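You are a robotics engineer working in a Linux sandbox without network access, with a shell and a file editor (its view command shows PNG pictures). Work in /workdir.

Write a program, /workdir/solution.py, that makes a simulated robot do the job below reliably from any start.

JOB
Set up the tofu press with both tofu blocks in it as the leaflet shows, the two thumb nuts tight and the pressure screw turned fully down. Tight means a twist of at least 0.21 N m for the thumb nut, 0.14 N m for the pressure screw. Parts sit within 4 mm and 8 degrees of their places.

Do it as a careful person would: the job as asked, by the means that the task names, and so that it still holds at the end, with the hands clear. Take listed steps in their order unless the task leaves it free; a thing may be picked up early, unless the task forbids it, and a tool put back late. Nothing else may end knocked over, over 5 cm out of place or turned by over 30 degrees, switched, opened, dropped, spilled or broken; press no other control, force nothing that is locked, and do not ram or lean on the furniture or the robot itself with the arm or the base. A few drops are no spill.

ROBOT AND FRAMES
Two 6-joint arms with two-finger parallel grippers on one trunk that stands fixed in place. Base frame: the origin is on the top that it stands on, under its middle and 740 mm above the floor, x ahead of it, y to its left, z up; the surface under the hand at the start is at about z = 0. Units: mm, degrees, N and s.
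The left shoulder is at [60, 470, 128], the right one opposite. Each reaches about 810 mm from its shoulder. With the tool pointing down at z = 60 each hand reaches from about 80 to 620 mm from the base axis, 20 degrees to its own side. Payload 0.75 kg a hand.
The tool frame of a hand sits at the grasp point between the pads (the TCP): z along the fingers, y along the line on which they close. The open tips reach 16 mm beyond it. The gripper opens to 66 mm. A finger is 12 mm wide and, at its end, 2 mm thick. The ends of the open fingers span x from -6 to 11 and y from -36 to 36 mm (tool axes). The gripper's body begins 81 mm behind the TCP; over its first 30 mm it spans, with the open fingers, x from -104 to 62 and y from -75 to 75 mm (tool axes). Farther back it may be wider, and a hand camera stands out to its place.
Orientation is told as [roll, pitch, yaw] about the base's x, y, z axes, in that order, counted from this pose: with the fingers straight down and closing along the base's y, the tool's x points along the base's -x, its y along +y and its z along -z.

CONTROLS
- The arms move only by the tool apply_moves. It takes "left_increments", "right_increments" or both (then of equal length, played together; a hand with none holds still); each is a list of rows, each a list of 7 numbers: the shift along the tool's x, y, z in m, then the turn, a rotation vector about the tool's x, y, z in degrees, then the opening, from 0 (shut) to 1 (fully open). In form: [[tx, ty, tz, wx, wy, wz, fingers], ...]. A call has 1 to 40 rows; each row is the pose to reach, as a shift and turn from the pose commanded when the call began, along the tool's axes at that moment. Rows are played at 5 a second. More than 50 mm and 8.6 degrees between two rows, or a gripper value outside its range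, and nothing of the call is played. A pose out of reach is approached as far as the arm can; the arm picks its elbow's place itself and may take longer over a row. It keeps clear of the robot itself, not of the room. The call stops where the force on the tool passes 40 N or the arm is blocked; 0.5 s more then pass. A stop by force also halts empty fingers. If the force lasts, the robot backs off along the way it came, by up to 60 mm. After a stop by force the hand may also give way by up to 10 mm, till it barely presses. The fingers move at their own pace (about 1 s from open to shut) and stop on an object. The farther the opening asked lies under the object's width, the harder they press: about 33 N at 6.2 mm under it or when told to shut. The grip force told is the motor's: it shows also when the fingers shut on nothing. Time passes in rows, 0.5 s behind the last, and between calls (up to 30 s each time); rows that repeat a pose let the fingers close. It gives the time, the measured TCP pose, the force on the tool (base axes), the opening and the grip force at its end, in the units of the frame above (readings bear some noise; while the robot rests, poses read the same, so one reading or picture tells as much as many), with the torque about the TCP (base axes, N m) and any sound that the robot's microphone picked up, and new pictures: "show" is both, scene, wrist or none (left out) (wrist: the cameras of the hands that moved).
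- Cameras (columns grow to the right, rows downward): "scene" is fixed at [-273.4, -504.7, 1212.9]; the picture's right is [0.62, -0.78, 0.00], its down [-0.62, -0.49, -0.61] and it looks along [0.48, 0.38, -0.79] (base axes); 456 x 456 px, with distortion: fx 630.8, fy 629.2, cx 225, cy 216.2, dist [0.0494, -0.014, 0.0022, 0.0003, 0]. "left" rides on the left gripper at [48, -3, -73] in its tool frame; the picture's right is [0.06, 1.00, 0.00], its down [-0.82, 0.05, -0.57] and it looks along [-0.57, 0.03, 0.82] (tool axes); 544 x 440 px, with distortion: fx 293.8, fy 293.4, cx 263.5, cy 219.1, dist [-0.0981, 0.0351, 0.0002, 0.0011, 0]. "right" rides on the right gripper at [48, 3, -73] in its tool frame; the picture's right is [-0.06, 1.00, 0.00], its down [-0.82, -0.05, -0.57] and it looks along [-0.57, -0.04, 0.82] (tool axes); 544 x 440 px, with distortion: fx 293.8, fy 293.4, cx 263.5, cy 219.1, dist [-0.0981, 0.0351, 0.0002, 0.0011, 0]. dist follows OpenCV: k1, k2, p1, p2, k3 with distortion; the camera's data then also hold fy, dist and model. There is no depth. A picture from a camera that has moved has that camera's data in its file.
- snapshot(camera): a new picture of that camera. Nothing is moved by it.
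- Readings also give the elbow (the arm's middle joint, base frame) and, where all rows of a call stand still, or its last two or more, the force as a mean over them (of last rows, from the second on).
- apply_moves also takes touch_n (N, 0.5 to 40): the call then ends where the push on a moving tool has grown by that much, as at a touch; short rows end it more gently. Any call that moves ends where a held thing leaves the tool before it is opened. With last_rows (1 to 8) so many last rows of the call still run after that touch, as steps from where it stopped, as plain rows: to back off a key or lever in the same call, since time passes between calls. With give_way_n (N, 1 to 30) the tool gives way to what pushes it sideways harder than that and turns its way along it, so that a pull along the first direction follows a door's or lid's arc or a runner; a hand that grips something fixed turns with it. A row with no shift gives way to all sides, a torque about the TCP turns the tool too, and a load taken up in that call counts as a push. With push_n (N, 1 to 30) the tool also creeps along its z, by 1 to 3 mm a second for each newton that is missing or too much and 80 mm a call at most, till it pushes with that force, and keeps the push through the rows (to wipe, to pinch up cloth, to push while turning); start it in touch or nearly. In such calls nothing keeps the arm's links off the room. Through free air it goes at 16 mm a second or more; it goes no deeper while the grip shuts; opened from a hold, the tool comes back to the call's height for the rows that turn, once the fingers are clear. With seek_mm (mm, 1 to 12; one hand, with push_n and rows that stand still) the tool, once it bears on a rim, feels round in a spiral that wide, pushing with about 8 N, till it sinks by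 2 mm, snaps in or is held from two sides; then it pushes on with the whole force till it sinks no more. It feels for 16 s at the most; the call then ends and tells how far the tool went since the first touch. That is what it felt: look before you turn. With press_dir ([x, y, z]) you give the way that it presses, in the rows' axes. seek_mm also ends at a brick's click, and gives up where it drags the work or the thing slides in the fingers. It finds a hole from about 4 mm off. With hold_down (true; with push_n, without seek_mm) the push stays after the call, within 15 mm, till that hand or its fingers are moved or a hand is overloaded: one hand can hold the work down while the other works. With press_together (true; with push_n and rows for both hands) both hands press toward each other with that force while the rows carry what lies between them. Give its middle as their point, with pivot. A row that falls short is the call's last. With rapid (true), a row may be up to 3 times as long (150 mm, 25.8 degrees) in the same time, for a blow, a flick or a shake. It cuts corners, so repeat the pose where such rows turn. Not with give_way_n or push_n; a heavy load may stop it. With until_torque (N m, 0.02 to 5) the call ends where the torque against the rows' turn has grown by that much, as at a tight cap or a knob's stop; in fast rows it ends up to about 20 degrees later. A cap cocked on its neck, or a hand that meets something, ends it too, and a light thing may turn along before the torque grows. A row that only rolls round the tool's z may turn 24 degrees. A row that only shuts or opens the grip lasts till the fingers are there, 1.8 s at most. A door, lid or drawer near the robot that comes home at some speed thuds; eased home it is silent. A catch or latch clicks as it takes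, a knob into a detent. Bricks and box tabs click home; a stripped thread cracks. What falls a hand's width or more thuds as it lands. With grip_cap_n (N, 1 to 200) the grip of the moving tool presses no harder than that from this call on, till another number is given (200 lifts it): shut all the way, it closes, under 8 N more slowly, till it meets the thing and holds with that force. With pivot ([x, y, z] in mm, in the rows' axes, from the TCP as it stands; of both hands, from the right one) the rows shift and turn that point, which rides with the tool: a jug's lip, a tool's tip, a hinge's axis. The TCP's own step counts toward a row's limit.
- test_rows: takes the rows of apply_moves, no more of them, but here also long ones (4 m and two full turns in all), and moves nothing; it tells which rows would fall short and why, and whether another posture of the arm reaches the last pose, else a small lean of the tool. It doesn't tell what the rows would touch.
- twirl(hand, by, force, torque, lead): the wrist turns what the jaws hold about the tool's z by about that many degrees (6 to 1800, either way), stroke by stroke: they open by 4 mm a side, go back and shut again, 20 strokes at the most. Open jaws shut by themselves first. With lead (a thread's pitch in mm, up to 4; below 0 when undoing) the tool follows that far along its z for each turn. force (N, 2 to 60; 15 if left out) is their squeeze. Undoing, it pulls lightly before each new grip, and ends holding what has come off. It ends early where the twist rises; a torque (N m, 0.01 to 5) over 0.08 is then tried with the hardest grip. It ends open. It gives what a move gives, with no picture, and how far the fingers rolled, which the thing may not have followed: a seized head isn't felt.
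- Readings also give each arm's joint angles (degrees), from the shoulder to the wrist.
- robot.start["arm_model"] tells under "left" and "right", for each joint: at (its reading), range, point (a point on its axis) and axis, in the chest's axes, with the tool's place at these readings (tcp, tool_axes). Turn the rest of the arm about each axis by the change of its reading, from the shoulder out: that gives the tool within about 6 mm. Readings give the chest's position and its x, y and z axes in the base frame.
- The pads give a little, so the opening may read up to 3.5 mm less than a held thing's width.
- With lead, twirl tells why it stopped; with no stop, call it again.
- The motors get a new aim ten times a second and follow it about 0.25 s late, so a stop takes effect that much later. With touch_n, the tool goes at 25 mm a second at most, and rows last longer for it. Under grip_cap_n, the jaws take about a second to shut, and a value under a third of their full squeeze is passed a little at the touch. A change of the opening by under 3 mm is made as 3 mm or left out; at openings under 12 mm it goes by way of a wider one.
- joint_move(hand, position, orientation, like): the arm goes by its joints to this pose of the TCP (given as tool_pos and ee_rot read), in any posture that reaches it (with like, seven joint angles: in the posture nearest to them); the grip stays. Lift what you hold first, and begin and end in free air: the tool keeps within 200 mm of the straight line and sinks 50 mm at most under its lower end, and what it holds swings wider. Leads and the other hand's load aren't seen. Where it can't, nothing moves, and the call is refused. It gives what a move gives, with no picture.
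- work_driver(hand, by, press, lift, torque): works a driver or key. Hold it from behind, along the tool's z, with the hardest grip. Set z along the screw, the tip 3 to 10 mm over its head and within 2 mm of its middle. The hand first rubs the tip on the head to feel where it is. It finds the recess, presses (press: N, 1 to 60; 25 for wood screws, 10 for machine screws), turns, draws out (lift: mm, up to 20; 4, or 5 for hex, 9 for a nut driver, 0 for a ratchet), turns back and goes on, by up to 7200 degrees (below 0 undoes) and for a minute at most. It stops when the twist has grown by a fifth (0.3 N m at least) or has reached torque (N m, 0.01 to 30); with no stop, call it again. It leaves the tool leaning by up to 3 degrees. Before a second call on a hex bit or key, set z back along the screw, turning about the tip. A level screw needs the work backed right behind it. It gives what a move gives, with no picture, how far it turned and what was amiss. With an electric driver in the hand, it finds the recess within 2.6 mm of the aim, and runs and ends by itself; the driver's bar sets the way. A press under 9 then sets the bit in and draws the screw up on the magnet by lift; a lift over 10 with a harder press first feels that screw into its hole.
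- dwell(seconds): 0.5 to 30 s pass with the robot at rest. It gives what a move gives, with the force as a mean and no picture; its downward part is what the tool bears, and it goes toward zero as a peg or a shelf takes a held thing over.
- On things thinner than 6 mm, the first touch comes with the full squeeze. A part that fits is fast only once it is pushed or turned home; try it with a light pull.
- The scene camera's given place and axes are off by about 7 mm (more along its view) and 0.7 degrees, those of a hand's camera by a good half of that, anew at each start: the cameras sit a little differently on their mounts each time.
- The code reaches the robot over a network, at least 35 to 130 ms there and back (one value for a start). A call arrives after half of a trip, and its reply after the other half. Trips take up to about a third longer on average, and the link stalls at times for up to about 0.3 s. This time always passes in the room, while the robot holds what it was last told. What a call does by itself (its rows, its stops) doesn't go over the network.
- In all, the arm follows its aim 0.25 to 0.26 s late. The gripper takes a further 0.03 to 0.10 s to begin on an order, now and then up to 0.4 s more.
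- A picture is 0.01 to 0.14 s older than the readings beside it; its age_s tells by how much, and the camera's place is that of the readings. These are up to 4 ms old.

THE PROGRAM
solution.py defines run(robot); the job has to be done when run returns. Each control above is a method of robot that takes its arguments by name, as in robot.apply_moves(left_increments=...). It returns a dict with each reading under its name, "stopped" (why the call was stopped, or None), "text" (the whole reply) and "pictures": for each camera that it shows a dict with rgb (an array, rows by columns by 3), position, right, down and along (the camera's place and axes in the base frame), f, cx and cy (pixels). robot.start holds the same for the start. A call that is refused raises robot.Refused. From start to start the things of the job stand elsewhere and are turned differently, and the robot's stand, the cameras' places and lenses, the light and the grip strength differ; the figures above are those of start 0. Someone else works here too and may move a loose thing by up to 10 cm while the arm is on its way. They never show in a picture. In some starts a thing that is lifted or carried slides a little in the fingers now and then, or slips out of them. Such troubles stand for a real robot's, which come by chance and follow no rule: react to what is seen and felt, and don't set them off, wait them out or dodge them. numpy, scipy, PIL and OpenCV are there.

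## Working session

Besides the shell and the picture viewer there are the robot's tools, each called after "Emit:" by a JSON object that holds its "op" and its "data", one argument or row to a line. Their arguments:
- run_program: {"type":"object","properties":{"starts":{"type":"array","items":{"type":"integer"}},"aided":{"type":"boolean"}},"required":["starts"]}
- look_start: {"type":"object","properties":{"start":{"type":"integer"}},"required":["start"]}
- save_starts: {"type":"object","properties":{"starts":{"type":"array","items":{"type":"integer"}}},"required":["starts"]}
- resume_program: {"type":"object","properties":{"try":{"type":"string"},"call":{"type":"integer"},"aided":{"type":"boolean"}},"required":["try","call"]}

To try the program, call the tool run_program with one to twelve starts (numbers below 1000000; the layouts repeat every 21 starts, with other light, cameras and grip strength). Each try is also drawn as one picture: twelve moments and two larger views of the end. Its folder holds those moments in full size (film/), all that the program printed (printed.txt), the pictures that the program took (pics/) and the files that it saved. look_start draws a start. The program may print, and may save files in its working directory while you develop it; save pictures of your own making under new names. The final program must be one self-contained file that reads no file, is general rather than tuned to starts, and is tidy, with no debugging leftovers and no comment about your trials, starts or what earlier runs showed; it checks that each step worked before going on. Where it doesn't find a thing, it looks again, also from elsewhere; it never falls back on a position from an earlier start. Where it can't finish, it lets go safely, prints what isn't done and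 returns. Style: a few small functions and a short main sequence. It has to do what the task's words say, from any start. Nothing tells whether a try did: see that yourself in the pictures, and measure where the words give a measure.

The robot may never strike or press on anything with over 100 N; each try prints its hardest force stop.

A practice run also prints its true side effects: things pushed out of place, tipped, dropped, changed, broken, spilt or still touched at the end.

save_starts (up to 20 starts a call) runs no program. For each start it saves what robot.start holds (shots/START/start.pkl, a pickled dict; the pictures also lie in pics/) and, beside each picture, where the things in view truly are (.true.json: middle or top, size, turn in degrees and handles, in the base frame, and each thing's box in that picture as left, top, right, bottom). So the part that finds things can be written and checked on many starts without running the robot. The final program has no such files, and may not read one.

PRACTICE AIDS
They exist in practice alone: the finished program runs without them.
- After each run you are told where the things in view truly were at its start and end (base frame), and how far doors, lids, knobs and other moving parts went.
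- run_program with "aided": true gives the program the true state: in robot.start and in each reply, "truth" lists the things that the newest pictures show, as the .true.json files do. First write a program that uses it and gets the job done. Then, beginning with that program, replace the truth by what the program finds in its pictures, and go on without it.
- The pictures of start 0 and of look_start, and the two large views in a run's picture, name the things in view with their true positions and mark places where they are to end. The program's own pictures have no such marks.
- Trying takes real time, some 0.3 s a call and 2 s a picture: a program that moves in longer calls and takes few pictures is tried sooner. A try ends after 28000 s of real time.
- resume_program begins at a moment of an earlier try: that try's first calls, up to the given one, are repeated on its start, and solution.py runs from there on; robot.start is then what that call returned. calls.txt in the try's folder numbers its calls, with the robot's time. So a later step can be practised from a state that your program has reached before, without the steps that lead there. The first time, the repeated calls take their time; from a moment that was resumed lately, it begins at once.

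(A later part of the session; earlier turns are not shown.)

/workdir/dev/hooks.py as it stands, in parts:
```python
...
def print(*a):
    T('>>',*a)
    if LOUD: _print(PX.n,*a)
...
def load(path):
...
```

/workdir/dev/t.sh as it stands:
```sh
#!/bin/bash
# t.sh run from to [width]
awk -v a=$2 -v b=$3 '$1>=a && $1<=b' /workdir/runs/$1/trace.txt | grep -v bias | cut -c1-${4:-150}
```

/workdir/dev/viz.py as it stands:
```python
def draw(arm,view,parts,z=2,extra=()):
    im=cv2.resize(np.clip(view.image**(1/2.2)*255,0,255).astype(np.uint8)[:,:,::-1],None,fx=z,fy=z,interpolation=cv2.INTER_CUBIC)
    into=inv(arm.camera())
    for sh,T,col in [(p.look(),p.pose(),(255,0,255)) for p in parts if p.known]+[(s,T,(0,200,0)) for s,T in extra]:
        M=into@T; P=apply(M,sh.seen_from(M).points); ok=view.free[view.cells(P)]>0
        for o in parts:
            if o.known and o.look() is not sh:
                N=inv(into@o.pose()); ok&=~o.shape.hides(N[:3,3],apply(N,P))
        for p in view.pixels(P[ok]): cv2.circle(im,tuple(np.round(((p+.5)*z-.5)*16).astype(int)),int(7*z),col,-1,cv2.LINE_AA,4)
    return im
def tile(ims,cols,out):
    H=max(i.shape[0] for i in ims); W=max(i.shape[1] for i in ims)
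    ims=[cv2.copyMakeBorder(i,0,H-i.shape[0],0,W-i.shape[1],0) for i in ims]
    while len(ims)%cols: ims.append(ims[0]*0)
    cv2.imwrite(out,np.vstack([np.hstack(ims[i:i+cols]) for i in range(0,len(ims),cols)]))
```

View /workdir/dev/m1.png

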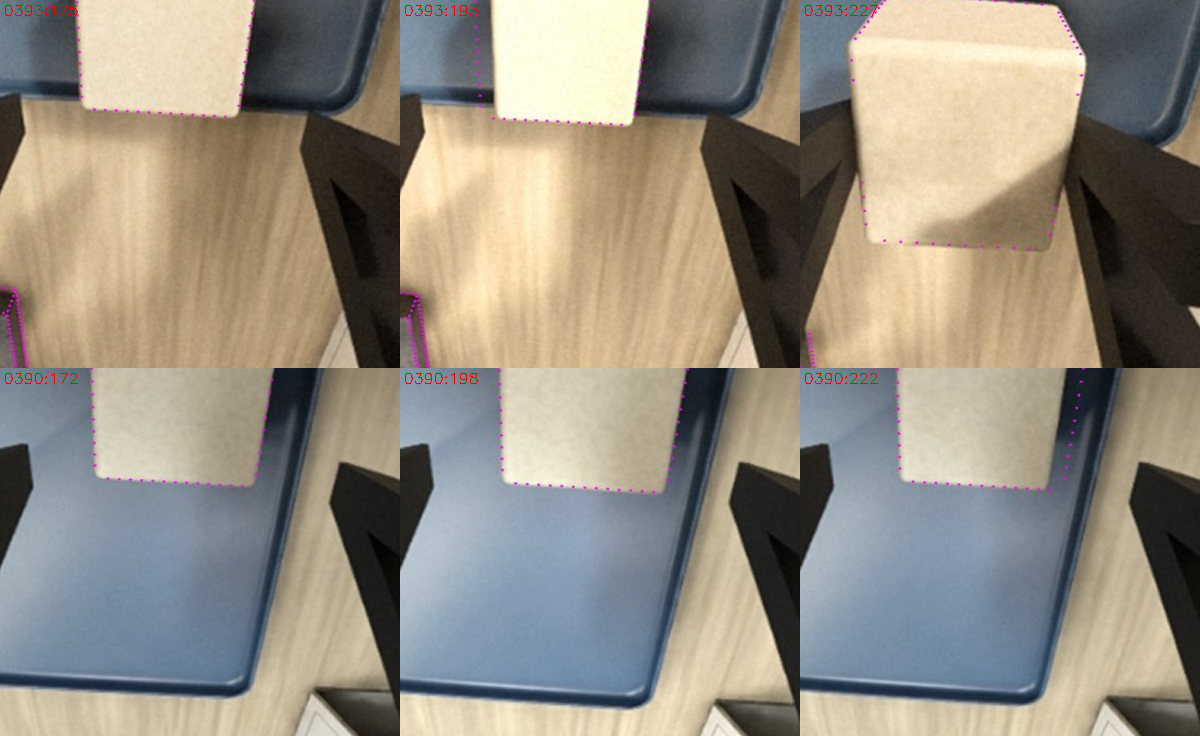

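```bash
cd /workdir; for d in runs/0*_start*; do [ -f $d/trace.txt ] && grep -E "grip_cap_n': [0-9](\.[0-9]*)?[,}]" $d/trace.txt | awk -v d=$d '{for(i=1;i<=NF;i++) {if($i=="op"){printf "%s/%s%s ", $(i+1),$(i+2), ($0~/left the tool/?"*":"")}; if($i~/grip_cap_n/) c=$(i+1)}} END{if(NR) print " <-", d, c}'; done | cut -c1-200; ls runs | tr '\n' ' '; ls dev; grep -l "grip_cap_n" runs/00*/solution.py runs/01*/solution.py | head -20
```

```text
49.3/3.5  <- runs/009_start0 4.5}
49.0/3.7 60.9/4.5  <- runs/014_start0 3.5}
50.0/2.0  <- runs/014_start2 3.5}
51.0/5.7 49.0/3.0 64.1/4.0  <- runs/016_start0 3.5}
50.1/2.3 63.1/3.9  <- runs/016_start1 3.5}
49.0/2.3 48.7/2.9 62.6/4.0 60.6/3.0  <- runs/017_start0 4.5}
49.7/8.2 48.4/3.8  <- runs/017_start1 4.5}
57.1/0.0 53.4/0.7 48.7/0.1* 56.0/0.0 52.2/0.8 49.6/1.3 47.6/2.9 58.9/0.0 52.2/0.8* 58.3/0.1 52.2/0.9 49.6/2.6 47.6/3.5  <- runs/038_start0 6}
57.8/0.0 52.5/0.8* 58.5/0.1 53.0/0.6 49.5/3.1 47.0/4.6 57.0/0.0 52.5/1.6* 58.5/0.0 53.2/1.0 49.8/2.9 47.0/3.8  <- runs/038_start2 6}
57.1/0.0 53.0/0.7 47.9/19.3 46.2/5.3 61.2/3.7 61.2/4.2 61.2/3.9 60.9/3.2 64.9/6.7 64.9/5.9 64.9/5.7 64.9/6.2  <- runs/038_start3 6}
57.1/0.1 53.1/0.6 49.6/2.7 46.1/4.2 57.1/0.0 53.4/1.9 49.3/0.0* 46.7/3.5 58.9/0.0 52.8/0.7 49.6/2.5 45.8/4.8 58.9/0.1 52.8/0.1 49.0/1.1 44.4/1.5*  <- runs/039_start0 6}
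57.1/0.1 52.7/0.8* 49.0/2.7 46.6/4.7 56.4/0.2 52.7/0.6* 46.2/20.0 44.5/0.5* 58.8/0.1 54.7/0.1 47.9/0.9 44.9/0.3* 57.1/0.1 53.0/0.0 49.0/0.0 44.5/1.6*  <- runs/039_start3 6}
002_start1 003_start0 004_start0 005_start0 005_start2 006_start0 006_start2 007_start0 007_start1 007_start2 007_start3 007_start4 007_start5 007_start6 007_start7 007_start8 007_start9 008_start0 009_start0 010_start0 011_start0 012_start0 013_start0 014_start0 014_start1 014_start2 015_start0 016_start0 016_start1 017_start0 017_start1 018_start1 019_start1 020_start1 021_start1 022_start1 023_start1 024_start1 025_start1 026_start1 027_start1 028_start1 029_start1 030_start1 031_start1 032_start1 033_start1 035_start1 036_start1 037_start0 037_start1 037_start2 037_start3 038_start0 038_start2 038_start3 039_start0 039_start3 a1.py
build.sh
c1.py
c2.pkl
c2.py
c3.py
c4.py
cal.py
cal1.pkl
cal1.py
cal2.py
cal2_1.0.pkl
cal2_2.2.pkl
cal3.py
cal4.py
cal5.pkl
cal5.py
cal6.py
core0.py
crop.py
e1.py
e10.py
e11.py
e2.py
e3.py
e4.py
e5.py
e5lib.py
e6.py
e7.py
e8.py
e9.py
ed.py
end.py
fing0.py
fing1.py
fk0.py
fric.py
geo.py
geo2.pkl
geo2.py
gl.py
held.py
hooks.py
m1.png
m2.png
m3.png
mont.py
nutc.py
off.py
p1.py
p2.py
p3.py
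p4.py
p5.py
probe_lib.py
scrc.py
sheet.py
sheet0.png
sheet12.png
sheet18.png
sheet6.png
show.sh
src_v1
stats.pkl
t.sh
t1.py
t2.py
t3.py
tr.py
viz.py
z1.py
z2.py
runs/009_start0/solution.py
runs/013_start0/solution.py
runs/014_start0/solution.py
runs/014_start1/solution.py
runs/014_start2/solution.py
runs/015_start0/solution.py
runs/016_start0/solution.py
runs/016_start1/solution.py
runs/017_start0/solution.py
runs/017_start1/solution.py
runs/018_start1/solution.py
runs/019_start1/solution.py
```

```bash
cd /workdir; cat > solution.py <<'E'
import numpy as np
def run(robot):
    def f(op,n=2,**k):
        r=robot.apply_moves(left_increments=[[0,0,0,0,0,0,op/66]]*n,**k)
        return '%.1f/%.1f%s'%(r['left_opening'],r['left_grasp_force'],'*' if r['stopped'] else ''), r
    print('no cap 57 53 50')
    for i in range(6): print(*[f(o,grip_cap_n=200)[0] for o in (60,57,53,50,50,50)])
    print('cap3 shut')
    for i in range(6): print(*[f(o,grip_cap_n=3)[0] for o in (60,0,0,0)])
    print('cap3 to 49')
    for i in range(6): print(*[f(o,grip_cap_n=3)[0] for o in (60,49,49,49)])
    print('no cap 60 50')
    for i in range(6): print(*[f(o,grip_cap_n=200)[0] for o in (60,50,50,50)])
    print(f(50)[1]['text'])
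    f(66)
E
```

```text
(no output)
```

Emit:
{"op": "resume_program", "data": {
  "try": "039_start3",
  "call": 183,
  "aided": true
}}

```text
start 3: the program ran to its end; ended at 396 s after 110 calls; force stops 0; side effects: tp tofu1 broken; picture: runs/040_start3/film.png
truly, at the start (base frame, mm): tofu press base middle [328.0, 19.0, 71.0], turned 115.0 degrees; drip pan middle [268.0, 310.0, 14.0], turned 89.0 degrees; tofu mold middle [374.0, 310.0, 35.0], turned -90.0 degrees; tofu block middle [469.0, 355.0, 24.0], turned -90.0 degrees; tofu block middle [438.0, 216.0, 24.0], turned -90.0 degrees; pressing plate middle [257.0, -286.0, 19.0], turned -93.0 degrees; cross bar middle [327.0, -290.0, 12.0], turned -93.0 degrees; nylon washer middle [429.0, -225.0, 15.0], turned -93.0 degrees; nylon washer middle [426.0, -285.0, 15.0], turned -93.0 degrees; thumb nut middle [497.0, -213.0, 12.0], turned 131.0 degrees; thumb nut middle [483.0, -382.0, 12.0], turned -6.0 degrees; pressure screw middle [517.0, -275.0, 20.0], turned -176.0 degrees; blue prep tray middle [366.0, 300.0, 6.0], turned -90.0 degrees; beige prep tray middle [360.0, -292.0, 15.0], turned -93.0 degrees; tofu press leaflet middle [648.0, -24.0, 133.0], turned -90.0 degrees
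truly, at the end (base frame, mm): tofu press base middle [239.0, -7.0, 71.0], turned 177.0 degrees; drip pan middle [239.0, -8.0, 32.0], turned 177.0 degrees; tofu mold middle [239.0, -7.0, 57.0], turned -3.0 degrees; tofu block middle [213.0, -6.0, 54.0], turned -3.0 degrees; tofu block middle [439.0, 217.0, 24.0], turned -90.0 degrees; pressing plate middle [257.0, -286.0, 19.0], turned -93.0 degrees; cross bar middle [327.0, -290.0, 12.0], turned -93.0 degrees; nylon washer middle [429.0, -225.0, 15.0], turned -93.0 degrees; nylon washer middle [426.0, -285.0, 15.0], turned -93.0 degrees; thumb nut middle [497.0, -213.0, 12.0], turned 131.0 degrees; thumb nut middle [483.0, -382.0, 12.0], turned -6.0 degrees; pressure screw middle [517.0, -275.0, 20.0], turned -176.0 degrees; blue prep tray middle [366.0, 300.0, 6.0], turned -90.0 degrees; beige prep tray middle [360.0, -292.0, 15.0], turned -93.0 degrees; tofu press leaflet middle [648.0, -24.0, 133.0], turned -90.0 degrees; napkin middle [322.0, 514.0, 17.0], its own corners [[263.0, 577.0, 1.0], [244.0, 437.0, 1.0], [401.0, 448.0, 1.0], [384.0, 594.0, 1.0]], 25% lying open
no cap 57 53 50
59.5/0.1 56.4/0.3 52.7/1.1* 49.6/0.5* 50.3/1.4 50.3/1.3
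60.2/0.0 57.1/0.0 53.4/0.7 50.3/5.6 49.3/1.4 49.3/1.5
60.5/0.1 57.5/0.0 53.4/0.3 50.3/0.0* 50.0/1.2 50.0/1.7
59.8/0.0 57.1/0.0 53.0/1.0 49.6/0.4 50.0/0.6 50.0/1.3
59.8/0.1 56.8/0.1 53.0/0.3 50.7/8.4 50.3/2.0 50.0/1.1
59.8/0.0 57.1/0.2 53.0/0.6 49.3/1.0* 49.0/1.3 49.0/1.3
cap3 shut
60.2/0.1 47.6/3.6 47.3/2.6 47.3/2.2
60.2/0.1 47.6/2.8 47.3/1.9 47.3/2.4
60.5/0.0 47.6/2.4 47.3/1.8 47.3/1.8
60.5/0.0 47.9/3.8 47.6/1.6 47.3/2.1
60.5/0.1 47.6/2.8 47.6/2.0 47.6/1.8
59.5/0.0 47.6/3.5 47.3/3.0 47.3/2.8
cap3 to 49
60.2/0.1 49.0/1.4* 49.3/1.2 49.3/1.0
60.2/0.0 47.6/2.5* 47.3/1.7 47.3/1.8
60.2/0.0 47.6/2.9* 47.6/2.7 47.6/1.8
60.5/0.0 47.6/2.7* 47.6/2.4 47.6/2.1
59.5/0.2 44.5/2.3* 49.3/1.2 49.3/1.5
60.2/0.0 49.3/0.8* 49.0/0.1 49.0/0.4
no cap 60 50
59.8/0.0 48.6/0.6 48.6/0.7 48.6/0.9
59.5/0.0 49.6/0.3 49.6/0.0 49.6/0.7
59.8/0.0 48.6/0.9* 48.6/1.1 48.6/1.3
59.8/0.0 50.0/0.4 50.0/1.2 50.0/0.9
59.8/0.0 49.0/1.3* 48.6/0.6 48.6/0.8
59.8/0.0 50.0/0.2 50.0/0.5 50.0/0.3
t: 394.1
left_tool_pos: [438.6, 212.8, 51.3]
left_ee_rot: [1.1, 0.9, -92.0]
left_ft_force: [-3.2, 1.4, -0.4]
left_mean force: [-2.79, 2.03, -0.74]
left_moment: [-0.02, -0.07, 0.02]
left_opening: 50.0
left_grasp_force: 0.5
left_joint angles: [34.8, 25.4, 0.0, 88.8, -1.5, 65.5, -56.6]
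left_elbow: [210.1, 366.0, 374.0]
right_tool_pos: [259.2, -424.4, 261.4]
right_ee_rot: [-0.2, -0.5, 0.1]
right_ft_force: [0.3, 0.3, 0.0]
right_mean force: [-0.18, -0.11, 0.03]
right_moment: [0.03, 0.0, -0.02]
right_opening: 66.0
right_grasp_force: 0.1
right_joint angles: [13.2, -29.1, 0.0, 111.1, -0.3, 97.6, 13.0]
right_elbow: [-32.0, -492.0, 418.9]
left joints allow a turn about the tool's z of: [110.0, -230.0]
chest position: [-0.0, 0.1, 127.9]
chest axes: [[1.0, 0.0, 0.0], [0.0, 1.0, 0.0], [0.0, 0.0, 1.0]]
```

```bash
cd /workdir; cat > solution.py <<'E'
import numpy as np
def run(robot):
    def f(op,n=2,z=0,**k):
        r=robot.apply_moves(left_increments=[[0,0,z,0,0,0,op/66]]*n,**k)
        return '%.1f/%.1f%s'%(r['left_opening'],r['left_grasp_force'],'*' if r['stopped'] else ''), r
    print('cap3 shut')
    for i in range(16): print(*[f(o,grip_cap_n=3)[0] for o in (66,0,0,0)])
    print(f(0,z=-.03)[0],f(0)[0],f(0,z=.029)[0])
    f(66)
E
```

```text
(no output)
```

Emit:
{"op": "resume_program", "data": {
  "try": "039_start3",
  "call": 183
}}

```text
start 3: the program ran to its end; ended at 349 s after 68 calls; force stops 0; side effects: none; picture: runs/041_start3/film.png
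truly, at the start (base frame, mm): tofu press base middle [328.0, 19.0, 71.0], turned 115.0 degrees; drip pan middle [268.0, 310.0, 14.0], turned 89.0 degrees; tofu mold middle [374.0, 310.0, 35.0], turned -90.0 degrees; tofu block middle [469.0, 355.0, 24.0], turned -90.0 degrees; tofu block middle [438.0, 216.0, 24.0], turned -90.0 degrees; pressing plate middle [257.0, -286.0, 19.0], turned -93.0 degrees; cross bar middle [327.0, -290.0, 12.0], turned -93.0 degrees; nylon washer middle [429.0, -225.0, 15.0], turned -93.0 degrees; nylon washer middle [426.0, -285.0, 15.0], turned -93.0 degrees; thumb nut middle [497.0, -213.0, 12.0], turned 131.0 degrees; thumb nut middle [483.0, -382.0, 12.0], turned -6.0 degrees; pressure screw middle [517.0, -275.0, 20.0], turned -176.0 degrees; blue prep tray middle [366.0, 300.0, 6.0], turned -90.0 degrees; beige prep tray middle [360.0, -292.0, 15.0], turned -93.0 degrees; tofu press leaflet middle [648.0, -24.0, 133.0], turned -90.0 degrees
truly, at the end (base frame, mm): tofu press base middle [239.0, -7.0, 71.0], turned 177.0 degrees; drip pan middle [239.0, -8.0, 32.0], turned 177.0 degrees; tofu mold middle [239.0, -7.0, 57.0], turned -3.0 degrees; tofu block middle [213.0, -6.0, 54.0], turned -3.0 degrees; tofu block middle [439.0, 215.0, 24.0], turned -90.0 degrees; pressing plate middle [257.0, -286.0, 19.0], turned -93.0 degrees; cross bar middle [327.0, -290.0, 12.0], turned -93.0 degrees; nylon washer middle [429.0, -225.0, 15.0], turned -93.0 degrees; nylon washer middle [426.0, -285.0, 15.0], turned -93.0 degrees; thumb nut middle [497.0, -213.0, 12.0], turned 131.0 degrees; thumb nut middle [483.0, -382.0, 12.0], turned -6.0 degrees; pressure screw middle [517.0, -275.0, 20.0], turned -176.0 degrees; blue prep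 tray middle [366.0, 300.0, 6.0], turned -90.0 degrees; beige prep tray middle [360.0, -292.0, 15.0], turned -93.0 degrees; tofu press leaflet middle [648.0, -24.0, 133.0], turned -90.0 degrees; napkin middle [322.0, 514.0, 17.0], its own corners [[263.0, 577.0, 1.0], [244.0, 437.0, 1.0], [401.0, 448.0, 1.0], [384.0, 594.0, 1.0]], 25% lying open
cap3 shut
65.6/0.1 49.6/1.7 49.6/1.9 49.6/2.0
65.6/0.1 50.0/2.3 49.6/2.3 49.6/2.6
66.0/0.1 50.0/2.5 49.6/2.2 49.6/2.1
66.0/0.0 50.0/2.4 49.6/1.7 49.6/1.8
66.0/0.0 50.0/3.6 49.6/2.6 49.6/1.9
66.0/0.0 50.0/2.6 49.6/2.3 49.6/2.0
65.6/0.0 50.0/3.2 49.6/2.2 49.6/1.7
66.0/0.1 50.0/2.7 49.6/2.2 49.6/1.4
66.0/0.0 50.0/2.2 49.6/2.1 49.6/1.4
65.6/0.0 50.3/5.2 49.3/2.5 49.3/1.9
66.0/0.1 48.6/4.6 47.9/3.7 47.9/3.3
66.0/0.0 50.0/2.0 49.6/1.5 49.6/1.7
66.0/0.0 50.0/2.6 49.6/2.5 49.6/2.3
65.6/0.0 50.0/2.6 49.6/2.3 49.6/2.2
65.6/0.0 50.0/2.6 49.6/2.1 49.6/1.8
65.6/0.1 50.0/2.4 49.6/2.1 49.6/1.7
49.0/2.8 49.0/2.1 49.0/3.7
```

```bash
cd /workdir; for r in 014_start0 014_start2 016_start0 016_start1 017_start0 017_start1 037_start0 037_start1 037_start2 037_start3; do echo "## $r"; grep -E "left the tool|>> .*tofu.*:|op 4[0-9]\.[0-9] " runs/$r/trace.txt | grep " l " | awk '{for(i=1;i<=NF;i++) if($i=="op"){printf "%s:%s/%s%s ", $1,$(i+1),$(i+2), ($0~/left the tool/?"*":"")}} END{print ""}' | cut -c1-420; done; grep -n "TOFU" runs/037_start0/solution.py | head -20
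```

```text
## 014_start0
10:40.0/0.0 11:40.0/0.0 99:49.0/3.7 100:48.7/3.2 101:48.7/2.4 103:48.7/2.4 105:48.7/2.4 107:48.7/2.3 108:48.7/2.1 109:48.7/2.1 110:48.7/1.8 111:48.7/2.4 112:48.7/2.8 113:48.7/2.4 114:48.7/2.3 115:48.7/2.8 116:48.7/2.7 117:48.7/2.6 118:48.7/2.6 
## 014_start2
10:40.0/0.0 11:40.0/0.0 12:40.0/0.0 13:40.0/0.1 14:40.0/0.0 152:49.0/3.0 154:49.0/2.3 156:49.0/2.5 158:49.0/1.9 159:49.0/2.3 160:49.0/2.4 161:49.0/2.6 
## 016_start0
10:40.0/0.0 11:40.0/0.0 165:48.7/2.4 166:48.7/2.7 169:30.2/0.1* 185:49.0/3.0 186:48.7/2.4 187:48.7/2.8 190:48.7/2.2 192:48.7/2.1 194:48.7/2.3 195:48.7/2.5 196:48.7/2.5 197:48.7/2.5 198:48.7/2.7 199:48.7/2.3 
## 016_start1
16:40.0/0.1 17:40.0/0.0 18:40.0/0.0 233:46.7/3.9 234:46.5/4.0 237:46.5/3.7 239:46.5/4.0 243:46.5/4.0 245:46.5/4.1 247:46.5/4.4 248:46.5/3.5 249:46.5/4.2 250:46.5/4.2 251:46.5/4.4 252:46.5/4.0 253:46.5/4.4 254:46.5/3.8 255:46.5/3.7 256:46.5/4.3 257:46.5/3.9 258:46.5/3.8 259:46.5/3.4 260:46.5/4.2 261:46.5/3.7 
## 017_start0
10:40.0/0.0 11:40.0/0.0 115:49.0/2.3 116:46.1/5.6 117:46.1/4.4 120:45.8/5.3 122:45.8/4.5 124:45.8/4.6 125:46.1/4.3 126:46.1/4.2 127:45.8/4.7 128:46.1/4.4 129:46.1/4.7 130:45.8/4.2 131:46.1/4.6 132:46.1/4.7 133:46.1/5.0 146:48.7/2.9 147:46.1/11.5 148:46.1/5.1 151:46.1/4.2 153:46.1/4.6 155:46.1/4.8 156:46.1/4.5 157:46.1/5.1 158:46.1/4.5 159:46.1/4.8 160:46.1/4.8 161:46.1/4.3 162:46.1/4.4 163:46.1/4.5 164:46.1/4.8 165:4
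## 017_start1
20:40.0/0.0 21:40.0/0.0 166:49.7/8.2 167:47.8/3.2 168:47.8/2.9 171:47.8/3.0 173:47.8/2.8 175:47.8/2.5 176:47.8/3.1 177:47.8/2.6 178:47.8/3.1 179:47.8/2.7 180:47.8/2.9 181:47.8/2.9 182:47.8/2.4 183:47.8/3.2 184:47.8/3.2 185:47.8/3.2 186:47.8/3.1 187:47.8/3.2 205:48.4/3.8 206:48.2/2.5 207:48.1/2.8 210:48.1/2.6 212:48.1/2.5 214:48.1/3.5 215:48.1/3.2 216:48.1/2.4 217:48.1/2.5 218:48.1/3.0 219:48.1/2.8 220:48.1/2.5 221:48
## 037_start0
10:40.0/0.0 11:40.0/0.0 12:40.0/0.0 13:40.0/0.2 14:40.0/0.0 15:40.0/0.1 
## 037_start1
20:40.0/0.0 21:40.0/0.1 22:40.0/0.1 23:40.0/0.1 24:40.0/0.1 
## 037_start2
10:40.0/0.0 11:40.0/0.0 12:40.0/0.0 13:40.0/0.1 14:40.0/0.0 38:40.0/0.1 39:40.0/0.1 40:40.0/0.1 41:40.0/0.1 42:40.0/0.1 43:40.0/0.1 
## 037_start3
10:40.1/0.0 11:40.1/0.1 12:40.1/0.0 13:40.1/0.0 14:40.1/0.1 
198:TOFU = tofu_shape(55)
434:        squeezed = self.shape is TOFU and isinstance(self.carrier, Arm)
809:    TOFU: Grip(from_above(29, 1), 48, 66),
835:    return abs(arm.opening - GRIPS[part.shape].width + .5) < {TOFU: 8, PAN: 1.2}.get(part.shape, 3)
840:    for opening in (57, 53, 49, 45) if part.shape is TOFU else (0, 0):
841:        arm.fingers(opening, grip_cap_n=6 if part.shape is TOFU else force)
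861:    part.put(twist(x, 0, z, ry=pitch) @ inv(grasp), (.4, .2, .3, *[1.8 if part.shape in (PAN, MOLD, TOFU) else .6] * 3), arm)
966:    part.slack = np.array([1, 1, .1, .1, .1, 1]) * (1.5 if part.shape in (MOLD, TOFU, PLATE) else .3)
1048:                ('tofu block', TOFU), ('washer', WASHER), ('thumb nut', NUT)))
1257:NAMES='BASE PAN MOLD TOFU PLATE BAR WASHER NUT SCREW HOLDER'.split()
```

```bash
cd /workdir; ls -l --time-style=full-iso runs/039_start0/v0003.jpg runs/039_start0/v0271.jpg runs/039_start3/v0003.jpg runs/039_start3/v0255.jpg runs/039_start3/v0806.jpg runs/040_start3/solution.py runs/040_start3/film.png runs/041_start3/film.png; tail -1 runs/039_start3/calls.txt; grep -c snapshot runs/039_start3/calls.txt; dev/t.sh 039_start3 255 810 150 | grep -E ">>|obs base" | cut -c1-130
```

```text
-rw-r--r-- 1 agent agent   73420 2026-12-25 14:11:56.952691666 +0000 runs/039_start0/v0003.jpg
-rw-r--r-- 1 agent agent   71802 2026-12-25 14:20:47.923510790 +0000 runs/039_start0/v0271.jpg
-rw-r--r-- 1 agent agent   80219 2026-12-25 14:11:59.229020271 +0000 runs/039_start3/v0003.jpg
-rw-r--r-- 1 agent agent   81390 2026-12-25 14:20:11.516193659 +0000 runs/039_start3/v0255.jpg
-rw-r--r-- 1 agent agent   69756 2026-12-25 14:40:48.135360775 +0000 runs/039_start3/v0806.jpg
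-rw-r--r-- 1 agent agent 1159855 1970-01-01 00:00:00.000000000 +0000 runs/040_start3/film.png
-rw-r--r-- 1 agent agent     688 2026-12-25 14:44:59.284602642 +0000 runs/040_start3/solution.py
-rw-r--r-- 1 agent agent  927739 1970-01-01 00:00:00.000000000 +0000 runs/041_start3/film.png
806 1199.4 s snapshot
107
255    obs base True r0.69 s0.91/208 shift [-0.5 -0.  -0.  -0.  -0.  -0. ] at [236.5  -8.9  -0.1]
255 >> off tofu block [ 0.2  3.  -1.  -0.1  0.  -0.1]
255 >> == step 5 hands
259    obs base True r0.66 s0.75/300 r0.66 s0.82/307 r0.70 s0.75/303 shift [-2.2 -0.7  0.   0.  -0.   0.3] at [238.2  -8.   -0.1]
261    obs base True r0.75 s0.80/340 r0.75 s0.81/350 shift [ 0.  -0.1 -0.  -0.   0.   0. ] at [238.2  -7.9  -0.1]
263    obs base True r0.74 s0.80/381 r0.71 s0.81/378 shift [ 0.2 -0.2  0.  -0.  -0.  -0. ] at [238.1  -7.7  -0.1]
265    obs base True r0.77 s0.89/330 r0.77 s0.89/333 shift [-0.1 -0.1 -0.  -0.  -0.   0. ] at [238.2  -7.7  -0.1]
265 >> == step 6 pressing plate
285    obs base True r0.76 s0.86/213 r0.75 s0.85/216 shift [-0.2 -0.7  0.   0.   0.   0.1] at [238.7  -6.9  -0.1]
290 >> lowered pressing plate 20 [ 0.2  0.6 20.7] [0.2 0.1 0.1]
291    obs base True r0.75 s0.94/172 shift [-0.  -0.1 -0.  -0.  -0.   0. ] at [238.6  -6.8  -0.1]
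294 >> lowered pressing plate 8 [-0.9 -0.8  6.4] [-0.3  0.3  0.1]
295 >> lowered pressing plate 0.0 [-0.1 -0.2  0.3] [-0.2  0.2  0.1]
300    obs base True r0.72 s0.89/248 r0.71 s0.89/249 shift [-0.4  0.1 -0.   0.  -0.  -0. ] at [239.   -6.9  -0.1]
300 >> off pressing plate [ 0.5  0.5 -0.2  0.1 -0.  -0.3]
300 >> == step 7 cross bar
318    obs base True r0.80 s1.00/81 shift [ 0.4  0.1 -0.   0.  -0.  -0.1] at [239.1  -7.4  -0.2]
324 >> lowered cross bar 34.5 [ 0.6 -0.4 32.9] [-0.3  0.2  0.1]
325    obs base True r0.76 s1.00/93 shift [-0.1  0.1 -0.  -0.  -0.  -0. ] at [239.1  -7.6  -0.2]
329 >> lowered cross bar 22.5 [-0.1  0.2 23.2] [-0.4  0.2  0. ]
336 >> lowered cross bar 0.0 [ 0.6 -0.3  1.8] [-0.7  0.5  0. ]
341    obs base True r0.78 s0.94/161 shift [ 0.1  0.2 -0.  -0.  -0.  -0. ] at [239.   -7.8  -0.2]
341 >> off cross bar [ 0.8 -0.2  1.2 -0.  -0.   0. ]
341 >> == step 8 first washer
359    obs base True r0.77 s0.95/143 shift [ 0.2 -0.6 -0.   0.  -0.   0.1] at [239.6  -7.2  -0.3]
363 >> lowered washer 18.5 [-0.1 -0.  18.4] [-0.2 -0.1 -0. ]
364    obs base True r0.73 s0.94/118 shift [ 0.  0. -0. -0. -0.  0.] at [239.5  -7.3  -0.3]
368 >> lowered washer 6.5 [-0.   0.1  4.8] [-0.3 -0.3 -0.1]
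368 >> lowered washer 4 [-0.   0.1  4.8] [-0.3 -0.3 -0.1]
373    obs base True r0.79 s0.94/175 shift [-0.1 -0.2  0.   0.  -0.  -0. ] at [239.5  -7.1  -0.3]
373 >> off washer [-0.1  0.2  0.5  0.  -0.1 -0. ]
373 >> == step 9 second washer
391    obs base True r0.81 s0.93/177 shift [-0.7  0.3 -0.  -0.  -0.   0.1] at [239.9  -7.3  -0.4]
396 >> lowered washer 18.5 [-0.1  0.1 19.7] [ 0.2 -0.3 -0.1]
397    obs base True r0.79 s0.98/148 shift [ 0.  -0.2 -0.  -0.  -0.   0. ] at [239.9  -7.2  -0.4]
400 >> lowered washer 6.5 [-0.4 -0.3  5.2] [0.1 0.  0. ]
401 >> lowered washer 4 [-0.4 -0.4  3.5] [0.1 0.  0. ]
406    obs base True r0.81 s0.95/219 shift [-0.2  0.2 -0.   0.   0.   0. ] at [240.   -7.4  -0.4]
406 >> off washer [-0.6  0.7  0.7  0.  -0.1  0.1]
406 >> == step 10 first nut
425    obs base True r0.78 s0.92/143 shift [ 0.3 -0.2 -0.  -0.   0.  -0.1] at [239.5  -7.1  -0.4]
430 >> lowered thumb nut 14.5 [-1.  -1.3 12.6] [-0.  -0.6 -0.1]
431    obs base True r0.76 s0.95/128 shift [ 0.1  0.1 -0.  -0.  -0.  -0. ] at [239.1  -7.   -0.4]
435 >> lowered thumb nut 1.5 [0.2 1.  5.7] [-0.1  1.  -0. ]
446    obs base True r0.77 s0.93/196 shift [ 1.   1.4 -0.  -0.  -0.  -0.5] at [238.1  -8.4  -0.4]
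453 >> regrip [0.2 0.4 6. ]
458    obs base True r0.76 s0.91/198 shift [-0.6  1.8 -0.   0.  -0.  -0.8] at [238.9 -10.4  -0.4]
464 >> regrip [0.  0.4 5.1]
469    obs base True r0.76 s0.91/204 shift [-1.2  1.9 -0.   0.  -0.  -1.1] at [240.1 -12.4  -0.4]
476 >> regrip [0.1 0.4 4.2]
481    obs base True r0.83 s0.95/209 shift [-0.2  0.8 -0.   0.  -0.  -0.5] at [240.4 -13.3  -0.4]
488 >> regrip [0.1 0.5 2.9]
493    obs base True r0.78 s0.90/199 shift [-1.1  2.6 -0.   0.  -0.  -1.6] at [241.2 -16.   -0.5]
499 >> regrip [-0.   0.5  1.8]
504    obs base True r0.77 s0.89/206 r0.75 s0.90/204 shift [-0.7  2.1 -0.   0.  -0.  -1.1] at [241.7 -18.3  -0.4]
511 >> regrip [-0.1  0.6  0.6]
516    obs base True r0.82 s0.89/211 r0.79 s0.90/212 shift [-1.   2.8  0.   0.  -0.  -1.6] at [242.5 -21.3  -0.4]
523 >> regrip [-0.1  0.4 -0.6]
532    obs base True r0.82 s0.93/226 shift [-0.8  0.5 -0.  -0.   0.  -1. ] at [243.3 -21.8  -0.5]
532 >> off thumb nut [-0.3  0.9 -0.5  0.  -0.   2.2]
532 >> == step 11 second nut
552    obs base True r0.81 s0.95/156 shift [-1.  -0.2 -0.   0.  -0.  -0.1] at [244.4 -21.5  -0.5]
557 >> lowered thumb nut 14.5 [-0.4  0.4 12.8] [-0.2 -0.1  0. ]
558    obs base True r0.70 s0.94/92 shift [-0.  -0.2  0.  -0.  -0.   0. ] at [244.1 -21.5  -0.5]
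561 >> lowered thumb nut 1.5 [-0.  -0.9  7.8] [-0.1 -0.  -0.1]
572    obs base True r0.64 s0.99/48 shift [ 0.1  1.3  0.   0.  -0.   0. ] at [243.7 -22.8  -0.5]
580 >> regrip [-0.1  0.5  6.8]
585    obs base True r0.56 s0.98/49 shift [-0.3 -0.   0.   0.  -0.  -0. ] at [243.9 -22.7  -0.5]
592 >> regrip [-0.1  0.4  5.6]
597    obs base True r0.60 s0.96/51 shift [ 0.4  0.1  0.  -0.  -0.   0.2] at [243.4 -22.8  -0.5]
604 >> regrip [-0.1  0.4  4.6]
609    obs base True r0.60 s0.92/52 shift [-0.   0.1  0.   0.  -0.  -0.1] at [243.4 -22.7  -0.5]
615 >> regrip [-0.1  0.4  3.4]
620    obs base True r0.57 s0.97/51 shift [-0.2  0.2  0.  -0.  -0.   0.1] at [243.6 -22.9  -0.5]
627 >> regrip [-0.1  0.3  2.3]
632    obs base True r0.63 s0.94/53 shift [ 0.2  0.2  0.   0.  -0.  -0. ] at [243.3 -23.   -0.5]
638 >> regrip [-0.1  0.3  1.2]
643    obs base True r0.60 s1.00/51 shift [ 0.1  0.5  0.   0.  -0.   0.2] at [243.2 -23.5  -0.5]
651 >> regrip [-0.1  0.3 -0. ]
660    obs base True r0.69 s0.98/84 shift [ 0.1 -1.   0.  -0.   0.  -0. ] at [243.3 -22.4  -0.5]
660 >> off thumb nut [-0.2  0.8 -0.1  0.  -0.   2.1]
660 >> == step 12 pressure screw
681    obs base False r0.30 r0.30 r0.24 shift [ 0.  0.  0. -0. -0.  0.] at [242.9 -22.3  -0.5]
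686 >> lowered pressure screw 30 [-0.5  0.1 29. ] [-0.1 -0.1 -0.3]
687    obs base False r0.18 r0.18 r0.18 shift [-0. -0.  0. -0. -0. -0.] at [243.2 -22.6  -0.6]
690 >> lowered pressure screw 18 [ 0.5  0.5 24.3] [ 0.3  0.6 -0.6]
693    obs base False r0.31 r0.34 r0.32 shift [ 0.  0.  0.  0.  0. -0.] at [243.1 -22.5  -0.5]
699 >> lowered pressure screw 30 [-0.6  0.4 30.6] [ 0.5 -0.8 -0.1]
700    obs base False r0.18 r0.18 r0.18 shift [ 0. -0.  0.  0. -0. -0.] at [242.6 -22.5  -0.6]
704 >> lowered pressure screw 18 [-2.   1.8 16.1] [ 0.5 -1.1 -0.1]
710 >> lowered pressure screw 8 [-2.6  2.6 10.5] [ 1.8 -3.2  0. ]
718    obs base True r0.82 s0.99/131 shift [-0.2  0.3 -0.  -0.  -0.   0.1] at [242.8 -22.7  -0.6]
725 >> regrip [ 0.1  0.1 10.3]
730    obs base True r0.83 s0.99/139 shift [-0.1 -0.2 -0.  -0.  -0.  -0. ] at [243.  -22.6  -0.6]
738 >> regrip [0.1 0.2 9.3]
743    obs base True r0.82 s0.99/121 shift [ 0.   0.1  0.   0.  -0.   0. ] at [243.  -22.7  -0.6]
749 >> regrip [0.1 0.3 8. ]
754    obs base True r0.83 s0.99/130 shift [-0.1 -0.1 -0.  -0.  -0.   0.1] at [243.1 -22.6  -0.6]
761 >> regrip [0.1 0.2 6.6]
766    obs base True r0.82 s0.99/125 shift [ 0.2  0.1 -0.   0.  -0.  -0. ] at [242.9 -22.7  -0.6]
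772 >> regrip [0.  0.  5.1]
777    obs base True r0.81 s1.00/123 shift [-0.3 -0.1  0.  -0.  -0.   0. ] at [243.2 -22.6  -0.6]
784 >> regrip [0.  0.2 3.8]
789    obs base True r0.84 s1.00/128 shift [ 0.2  0.3 -0.  -0.  -0.   0.1] at [242.9 -22.9  -0.6]
797 >> regrip [0.1 0.2 2.4]
806    obs base True r0.83 s0.98/160 shift [-0.2 -0.4 -0.   0.  -0.   0. ] at [243.3 -22.6  -0.6]
806 >> off pressure screw [ 0.3 -0.1  0.1  0.   0.   0. ]
806 >> == end
```

```bash
cd /workdir; dev/t.sh 039_start3 505 532 170; dev/t.sh 039_start3 645 660 170;  dev/t.sh 039_start3 783 806 170
```

```text
505 apply r [335.7 -37.9 168.5] F [ 6.6 10.3  2.5] M -0.03 op 48.3 0.2 
506 apply r [336.7 -36.6 165.2] F [5.4 9.4 2.2] M 0.06 op 48.3 0.1 
507 apply r [336.5 -37.3 160.8] F [5.5 9.8 3.5] M -0.04 op 48.3 0.2 
508 apply r [337.  -37.  156.1] F [ 6.1 10.7  2.3] M -0.1 op 48.3 0.0 
509 apply r [336.3 -37.2 153.2] F [ 5.9 10.   1.4] M 0.08 op 48.3 0.0 
509    glide True [0.4 0.1 1. ] [0.1 0.2 0.1]
510 apply r [336.  -37.3 153.7] F [-0.7  0.4 -1.3] M 0.07 op 28.2 14.9 {'grip_cap_n': 16}
511 apply r [336.  -37.3 153.7] F [-0.4 -0.4 -0.3] M 0.12 op 28.2 14.7 {'grip_cap_n': 16}
511 >> regrip [-0.1  0.6  0.6]
512 apply r [337.7 -43.9 153.9] F [-1.4 -3.4 -3.6] M 0.09 op 27.2 15.2 {'until_torque': 0.12}
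513 apply r [336.7 -41.  154.4] F [ 0.   0.1 -2.2] M 0.11 op 48.3 0.1 
514 apply r [338.6 -39.4 175.4] F [-5.5 -9.1 -3.2] M 0.08 op 48.3 0.0 
515 apply r [339.7 -36.  175. ] F [3.7 4.3 2.6] M -0.06 op 48.3 0.1 
516    obs base True r0.82 s0.89/211 r0.79 s0.90/212 shift [-1.   2.8  0.   0.  -0.  -1.6] at [242.5 -21.3  -0.4]
516    obs cross bar True r0.60 s0.72/87 r0.66 s0.96/85 shift [ 0.  0. -0. -0. -0. -0.] at [243.2 -21.7 113.4]
516    obs thumb nut True r0.73 s0.83/60 r0.75 s0.86/58 shift [ -0.2   0.4  -1.2  -0.   -0.  -15.7] at [333.7 -37.  132.9]
517 apply r [335.  -43.3 169.9] F [6.1 9.8 2.5] M 0.0 op 48.3 0.0 
518 apply r [336.5 -42.1 166.9] F [5.5 9.7 2.3] M 0.05 op 48.3 0.0 
519 apply r [337.  -43.3 160.7] F [6.5 9.2 2.4] M 0.11 op 48.3 0.0 
520 apply r [337.  -42.6 157.1] F [5.1 8.5 1.8] M -0.06 op 48.3 0.1 
521 apply r [337.1 -43.4 153.9] F [4.5 8.1 1.9] M -0.06 op 48.3 0.0 
521    glide True [-0.1  0.6 -1. ] [ 0.4 -0.1  0.1]
522 apply r [336.1 -42.9 152.1] F [2.  2.8 0.4] M -0.05 op 28.2 15.5 {'grip_cap_n': 16}
523 apply r [336.1 -42.9 152.1] F [0.8 3.  0.4] M -0.06 op 28.2 15.3 {'grip_cap_n': 16}
523 >> regrip [-0.1  0.4 -0.6]
524 apply r [336.3 -43.3 152.4] F [-0.9 -1.6  0. ] M -0.31 op 27.2 16.3 {'until_torque': 0.12} stopped in row 5 (right hand): the torque grew by the amount asked; the com
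525 apply r [336.3 -43.3 152.4] F [-0.4 -3.2 -0.2] M -0.12 op 26.9 31.4 {'grip_cap_n': 200}
526 apply r [336.3 -43.3 152.4] F [1.1 0.6 1.8] M 0.4 op 26.9 31.2 
527 apply r [336.3 -43.2 152.4] F [3.4 3.8 2.2] M 0.45 op 26.9 32.0 
528 apply r [336.3 -43.1 152.4] F [-4.  -4.6  0.6] M -0.39 op 26.9 31.8 
529 apply r [336.1 -43.3 152.5] F [-3.4 -4.3 -2. ] M -0.05 op 47.9 0.0 
530 apply r [336.4 -43.2 204.6] F [-4.3 -6.5 -3.8] M -0.08 op 47.9 0.2 
531 apply r [337.1 -41.9 204.6] F [-0.8 -1.6 -0.9] M 0.0 op 66.0 0.0 
532    obs base True r0.82 s0.93/226 shift [-0.8  0.5 -0.  -0.   0.  -1. ] at [243.3 -21.8  -0.5]
532    obs cross bar True r0.60 s0.75/136 r0.65 s0.74/135 shift [-0. -0.  0. -0.  0. -0.] at [243.7 -22.4 113.4]
532    obs thumb nut True r0.91 s0.95/60 shift [-0.3  0.9 -0.5  0.  -0.   2.2] at [333.9 -38.8 133. ]
532 >> off thumb nut [-0.3  0.9 -0.5  0.  -0.   2.2]
532 >> == step 11 second nut
645 apply r [158.2 -13.1 161.6] F [-0.3  3.4  1.3] M 0.02 op 48.3 0.2 
646 apply r [158.8 -10.5 159.2] F [0.3 2.6 2.3] M 0.02 op 48.3 0.1 
647 apply r [158.6 -10.6 156.1] F [0.2 2.7 3.1] M -0.03 op 48.3 0.0 
648 apply r [158.2 -11.  155.2] F [0.1 0.7 3.1] M -0.04 op 48.3 0.0 
649 apply r [158.3 -11.9 152.3] F [0.2 1.  2.3] M 0.01 op 48.3 0.2 
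649    glide True [0.1 0.4 1.1] [-0.2  0.7  0. ]
650 apply r [157.4 -12.3 151.4] F [-2.  -2.1  1.3] M -0.03 op 28.2 13.7 {'grip_cap_n': 16}
651 apply r [157.4 -12.3 151.4] F [-0.9 -2.   1. ] M 0.03 op 28.2 14.3 {'grip_cap_n': 16}
651 >> regrip [-0.1  0.3 -0. ]
652 apply r [159.2 -10.8 150.6] F [-0.3 -1.5  1. ] M -0.22 op 27.5 13.0 {'until_torque': 0.12} stopped in row 7 (right hand): the torque grew by the amount asked; the com
653 apply r [159.1 -10.8 150.6] F [-0.3 -3.9 -1.4] M -0.1 op 26.9 31.7 {'grip_cap_n': 200}
654 apply r [159.1 -10.5 150.6] F [ 0.7 -0.7  0.5] M 0.34 op 26.9 31.4 
655 apply r [159.  -10.2 150.8] F [ 0.5 -0.3 -0.8] M 0.55 op 26.9 32.3 
656 apply r [158.9 -10.1 150.8] F [0.2 0.9 3. ] M -0.16 op 26.9 31.8 
657 apply r [159.2  -8.9 150.4] F [-0.9  2.2  0.4] M -0.05 op 47.9 0.1 
658 apply r [160.   -6.3 199.5] F [-0.9 -5.1 -3.2] M -0.02 op 47.9 0.1 
659 apply r [160.1  -6.2 199.6] F [-0.7 -4.  -1.9] M 0.01 op 66.0 0.0 
660    obs base True r0.69 s0.98/84 shift [ 0.1 -1.   0.  -0.   0.  -0. ] at [243.3 -22.4  -0.5]
660    obs cross bar True r0.70 s0.88/120 r0.69 s0.88/120 shift [-0. -0.  0. -0.  0.  0.] at [243.4 -23.  113.2]
660    obs thumb nut True r0.87 s0.90/58 r0.85 s0.91/60 shift [-0.2  0.8 -0.1  0.  -0.   2.1] at [152.9  -5.2 133. ]
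660 >> off thumb nut [-0.2  0.8 -0.1  0.  -0.   2.1]
660 >> == step 12 pressure screw
783 apply r [247.6 -29.1 164.8] F [0.7 2.8 0.6] M -0.01 op 38.8 13.9 {'grip_cap_n': 16}
784 apply r [247.6 -29.1 164.8] F [ 1.2  3.5 -0.1] M -0.02 op 38.8 13.6 {'grip_cap_n': 16}
784 >> regrip [0.  0.2 3.8]
785 apply r [248.1 -29.  164. ] F [3.4 8.9 3.6] M 0.09 op 38.8 14.2 {'until_torque': 0.12}
786 apply r [247.9 -29.3 163.7] F [2.8 6.6 1.7] M 0.01 op 57.5 0.1 
787 apply r [249.3 -31.9 182.1] F [ 0.2  0.8 -2.3] M -0.04 op 57.5 0.0 
788 apply r [250.9 -30.1 188. ] F [ 0.6  2.  -1.2] M -0.1 op 57.5 0.0 
789    obs base True r0.84 s1.00/128 shift [ 0.2  0.3 -0.  -0.  -0.   0.1] at [242.9 -22.9  -0.6]
789    obs cross bar True r0.59 s0.59/83 r0.67 s0.81/83 r0.62 s0.61/82 shift [-0.  0.  0. -0. -0. -0.] at [243.2 -23.8 113.2]
789    obs pressure screw True r0.71 s0.75/64 r0.71 s0.86/64 r0.72 s0.85/62 shift [  0.1   0.2  -1.4   0.   -0.  -11.7] at [243.3 -23.3 157.1]
790 apply r [248.3 -29.  182. ] F [2.4 5.4 0.5] M 0.04 op 57.5 0.0 
791 apply r [248.  -28.7 180.2] F [2.5 5.  2.8] M 0.02 op 57.5 0.0 
792 apply r [247.8 -29.1 174.2] F [2.1 7.2 2.7] M 0.05 op 57.5 0.0 
793 apply r [247.1 -29.4 171.3] F [ 0.8 -0.6  1.1] M 0.06 op 57.5 0.0 
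794 apply r [247.6 -28.6 170.5] F [0.1 0.5 1.8] M 0.03 op 57.5 0.1 
795 apply r [247.3 -28.6 165.4] F [1.2 0.7 1.8] M 0.0 op 57.5 0.0 
795    glide True [ 0.5 -0.6  0.8] [-0.9  0.4 -0. ]
796 apply r [247.7 -29.  165.2] F [-0.3 -1.9  1.6] M -0.03 op 38.8 13.3 {'grip_cap_n': 16}
797 apply r [247.7 -29.  165.2] F [-0.6 -1.3  1.9] M 0.02 op 38.8 13.6 {'grip_cap_n': 16}
797 >> regrip [0.1 0.2 2.4]
798 apply r [247.9 -29.2 163.6] F [-1.   0.  -1.2] M -0.34 op 38.4 14.0 {'until_torque': 0.12} stopped in row 13 (right hand): the torque grew by the amount asked; the co
799 apply r [247.9 -29.2 163.6] F [-1.3 -0.7 -2.3] M -0.3 op 38.1 32.1 {'grip_cap_n': 200}
800 apply r [247.9 -29.2 163.6] F [ 0.  -1.1  0.7] M 0.34 op 38.1 31.5 
801 apply r [247.8 -29.1 163.6] F [ 0.5 -3.1 -1.4] M 1.01 op 38.1 31.8 
802 apply r [247.8 -29.1 163.6] F [-0.9  0.   2. ] M -0.29 op 38.1 32.2 
803 apply r [247.9 -29.1 163.6] F [0.4 1.  0.5] M -0.08 op 58.1 0.1 
804 apply r [248.9 -28.2 207.5] F [-1.7 -2.6 -3.7] M -0.1 op 58.1 0.0 
805 apply r [248.8 -28.1 209.9] F [-2.2 -4.8 -3.8] M -0.1 op 66.0 0.1 
806    obs base True r0.83 s0.98/160 shift [-0.2 -0.4 -0.   0.  -0.   0. ] at [243.3 -22.6  -0.6]
806    obs cross bar True r0.65 s0.64/147 r0.75 s0.92/148 shift [-0. -0.  0.  0.  0.  0.] at [243.5 -23.5 113.2]
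806    obs pressure screw True r0.69 s0.89/62 r0.71 s0.87/62 shift [ 0.3 -0.1  0.1  0.   0.   0. ] at [243.7 -23.4 154.8]
806 >> off pressure screw [ 0.3 -0.1  0.1  0.   0.   0. ]
806 >> == end
```

```bash
cd /workdir; python3 -c "
import pickle
o=pickle.load(open('runs/039_start3/l0806.pkl','rb'))
for t in o['truth']: print(t)
" | cut -c1-420; grep -h "twirl" runs/0*/trace.txt | cut -c1-330 | head -12
```

```text
{'name': 'tofu press base', 'centre': [243.0, -23.0, 71.0], 'size': [230.0, 130.0, 141.0], 'yaw': 169.0, 'tilt': 0, 'foot_top_z': [0.0, 141.0]}
{'name': 'drip pan', 'centre': [243.0, -23.0, 32.0], 'size': [127.0, 83.0, 20.0], 'yaw': 169.0, 'tilt': 0, 'foot_top_z': [22.0, 42.0]}
{'name': 'tofu mold', 'centre': [242.0, -22.0, 57.0], 'size': [114.0, 70.0, 62.0], 'yaw': -11.0, 'tilt': 0, 'foot_top_z': [26.0, 88.0]}
{'name': 'tofu block', 'centre': [217.0, -18.0, 54.0], 'size': [49.0, 55.0, 40.0], 'yaw': -11.0, 'tilt': 0, 'foot_top_z': [34.0, 74.0]}
{'name': 'tofu block', 'centre': [269.0, -27.0, 54.0], 'size': [49.0, 55.0, 40.0], 'yaw': 169.0, 'tilt': 0, 'foot_top_z': [34.0, 74.0]}
{'name': 'pressing plate', 'centre': [241.0, -23.0, 89.0], 'size': [102.0, 58.0, 30.0], 'yaw': -11.0, 'tilt': 0, 'foot_top_z': [74.0, 104.0]}
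{'name': 'cross bar', 'centre': [243.0, -23.0, 120.0], 'size': [216.0, 32.0, 16.0], 'yaw': 169.0, 'tilt': 0, 'foot_top_z': [112.0, 128.0]}
{'name': 'nylon washer', 'centre': [154.0, -5.0, 130.0], 'size': [24.0, 24.0, 4.0], 'yaw': -50.0, 'tilt': 0, 'foot_top_z': [128.0, 132.0]}
{'name': 'nylon washer', 'centre': [333.0, -40.0, 130.0], 'size': [24.0, 24.0, 4.0], 'yaw': -16.0, 'tilt': 0, 'foot_top_z': [128.0, 132.0]}
{'name': 'thumb nut', 'centre': [334.0, -40.0, 140.0], 'size': [30.0, 30.0, 16.0], 'yaw': 151.0, 'tilt': 0, 'foot_top_z': [132.0, 148.0]}
{'name': 'thumb nut', 'centre': [153.0, -5.0, 140.0], 'size': [30.0, 30.0, 16.0], 'yaw': -5.0, 'tilt': 0, 'foot_top_z': [132.0, 148.0]}
{'name': 'pressure screw', 'centre': [243.0, -23.0, 133.0], 'size': [40.0, 40.0, 57.0], 'yaw': -71.0, 'tilt': 0, 'foot_top_z': [105.0, 162.0]}
{'name': 'napkin', 'centre': [322.0, 514.0, 17.0], 'corners': [[240.0, 577.0, 13.0], [244.0, 437.0, 1.0], [401.0, 448.0, 1.0], [384.0, 594.0, 1.0]], 'top_z': 64.0, 'own_corners': [[263.0, 577.0, 1.0], [244.0, 437.0, 1.0], [401.0, 448.0, 1.0], [384.0, 594.0, 1.0]], 'lies_open': 0.25}
{'name': 'blue prep tray', 'centre': [366.0, 300.0, 6.0], 'size': [240.0, 310.0, 12.0], 'yaw': -90.0, 'tilt': 0, 'foot_top_z': [0.0, 12.0]}
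{'name': 'beige prep tray', 'centre': [360.0, -292.0, 15.0], 'size': [240.0, 310.0, 30.0], 'yaw': -93.0, 'tilt': 0, 'foot_top_z': [0.0, 30.0]}
{'name': 'tofu press leaflet', 'centre': [648.0, -24.0, 133.0], 'size': [420.0, 193.0, 265.0], 'yaw': -90.0, 'tilt': 0, 'foot_top_z': [0.0, 265.0]}
443 twirl r [324.9  -6.5 192.7] F [-3.5 -4.7 -3.5] M -0.02 op 66.0 0.0 {'by': 720, 'force': 15, 'torque': 0.33, 'lead': 1.25} stopped: the force on the tool changed by as much as was asked; the commanded pose is now the measured one fingers rolled: 150.0 strokes: 2
445 twirl r [324.7  -7.2 192.2] F [-2.5 -5.2 -4.2] M 0.01 op 0.0 16.5 {'by': 720, 'force': 15, 'torque': 0.33, 'lead': 1.25} fingers rolled: 0.0 strokes: 0 stopped: the jaws are shut, and hold nothing
447 twirl r [324.8  -7.1 192.7] F [-2.5 -2.9 -2.9] M -0.04 op 0.0 16.5 {'by': 720, 'force': 15, 'torque': 0.33, 'lead': 1.25} fingers rolled: 0.0 strokes: 0 stopped: the jaws are shut, and hold nothing
449 twirl r [324.9  -7.1 192.9] F [-1.3 -2.7 -2.3] M 0.0 op 0.0 16.2 {'by': 720, 'force': 15, 'torque': 0.33, 'lead': 1.25} fingers rolled: 0.0 strokes: 0 stopped: the jaws are shut, and hold nothing
```

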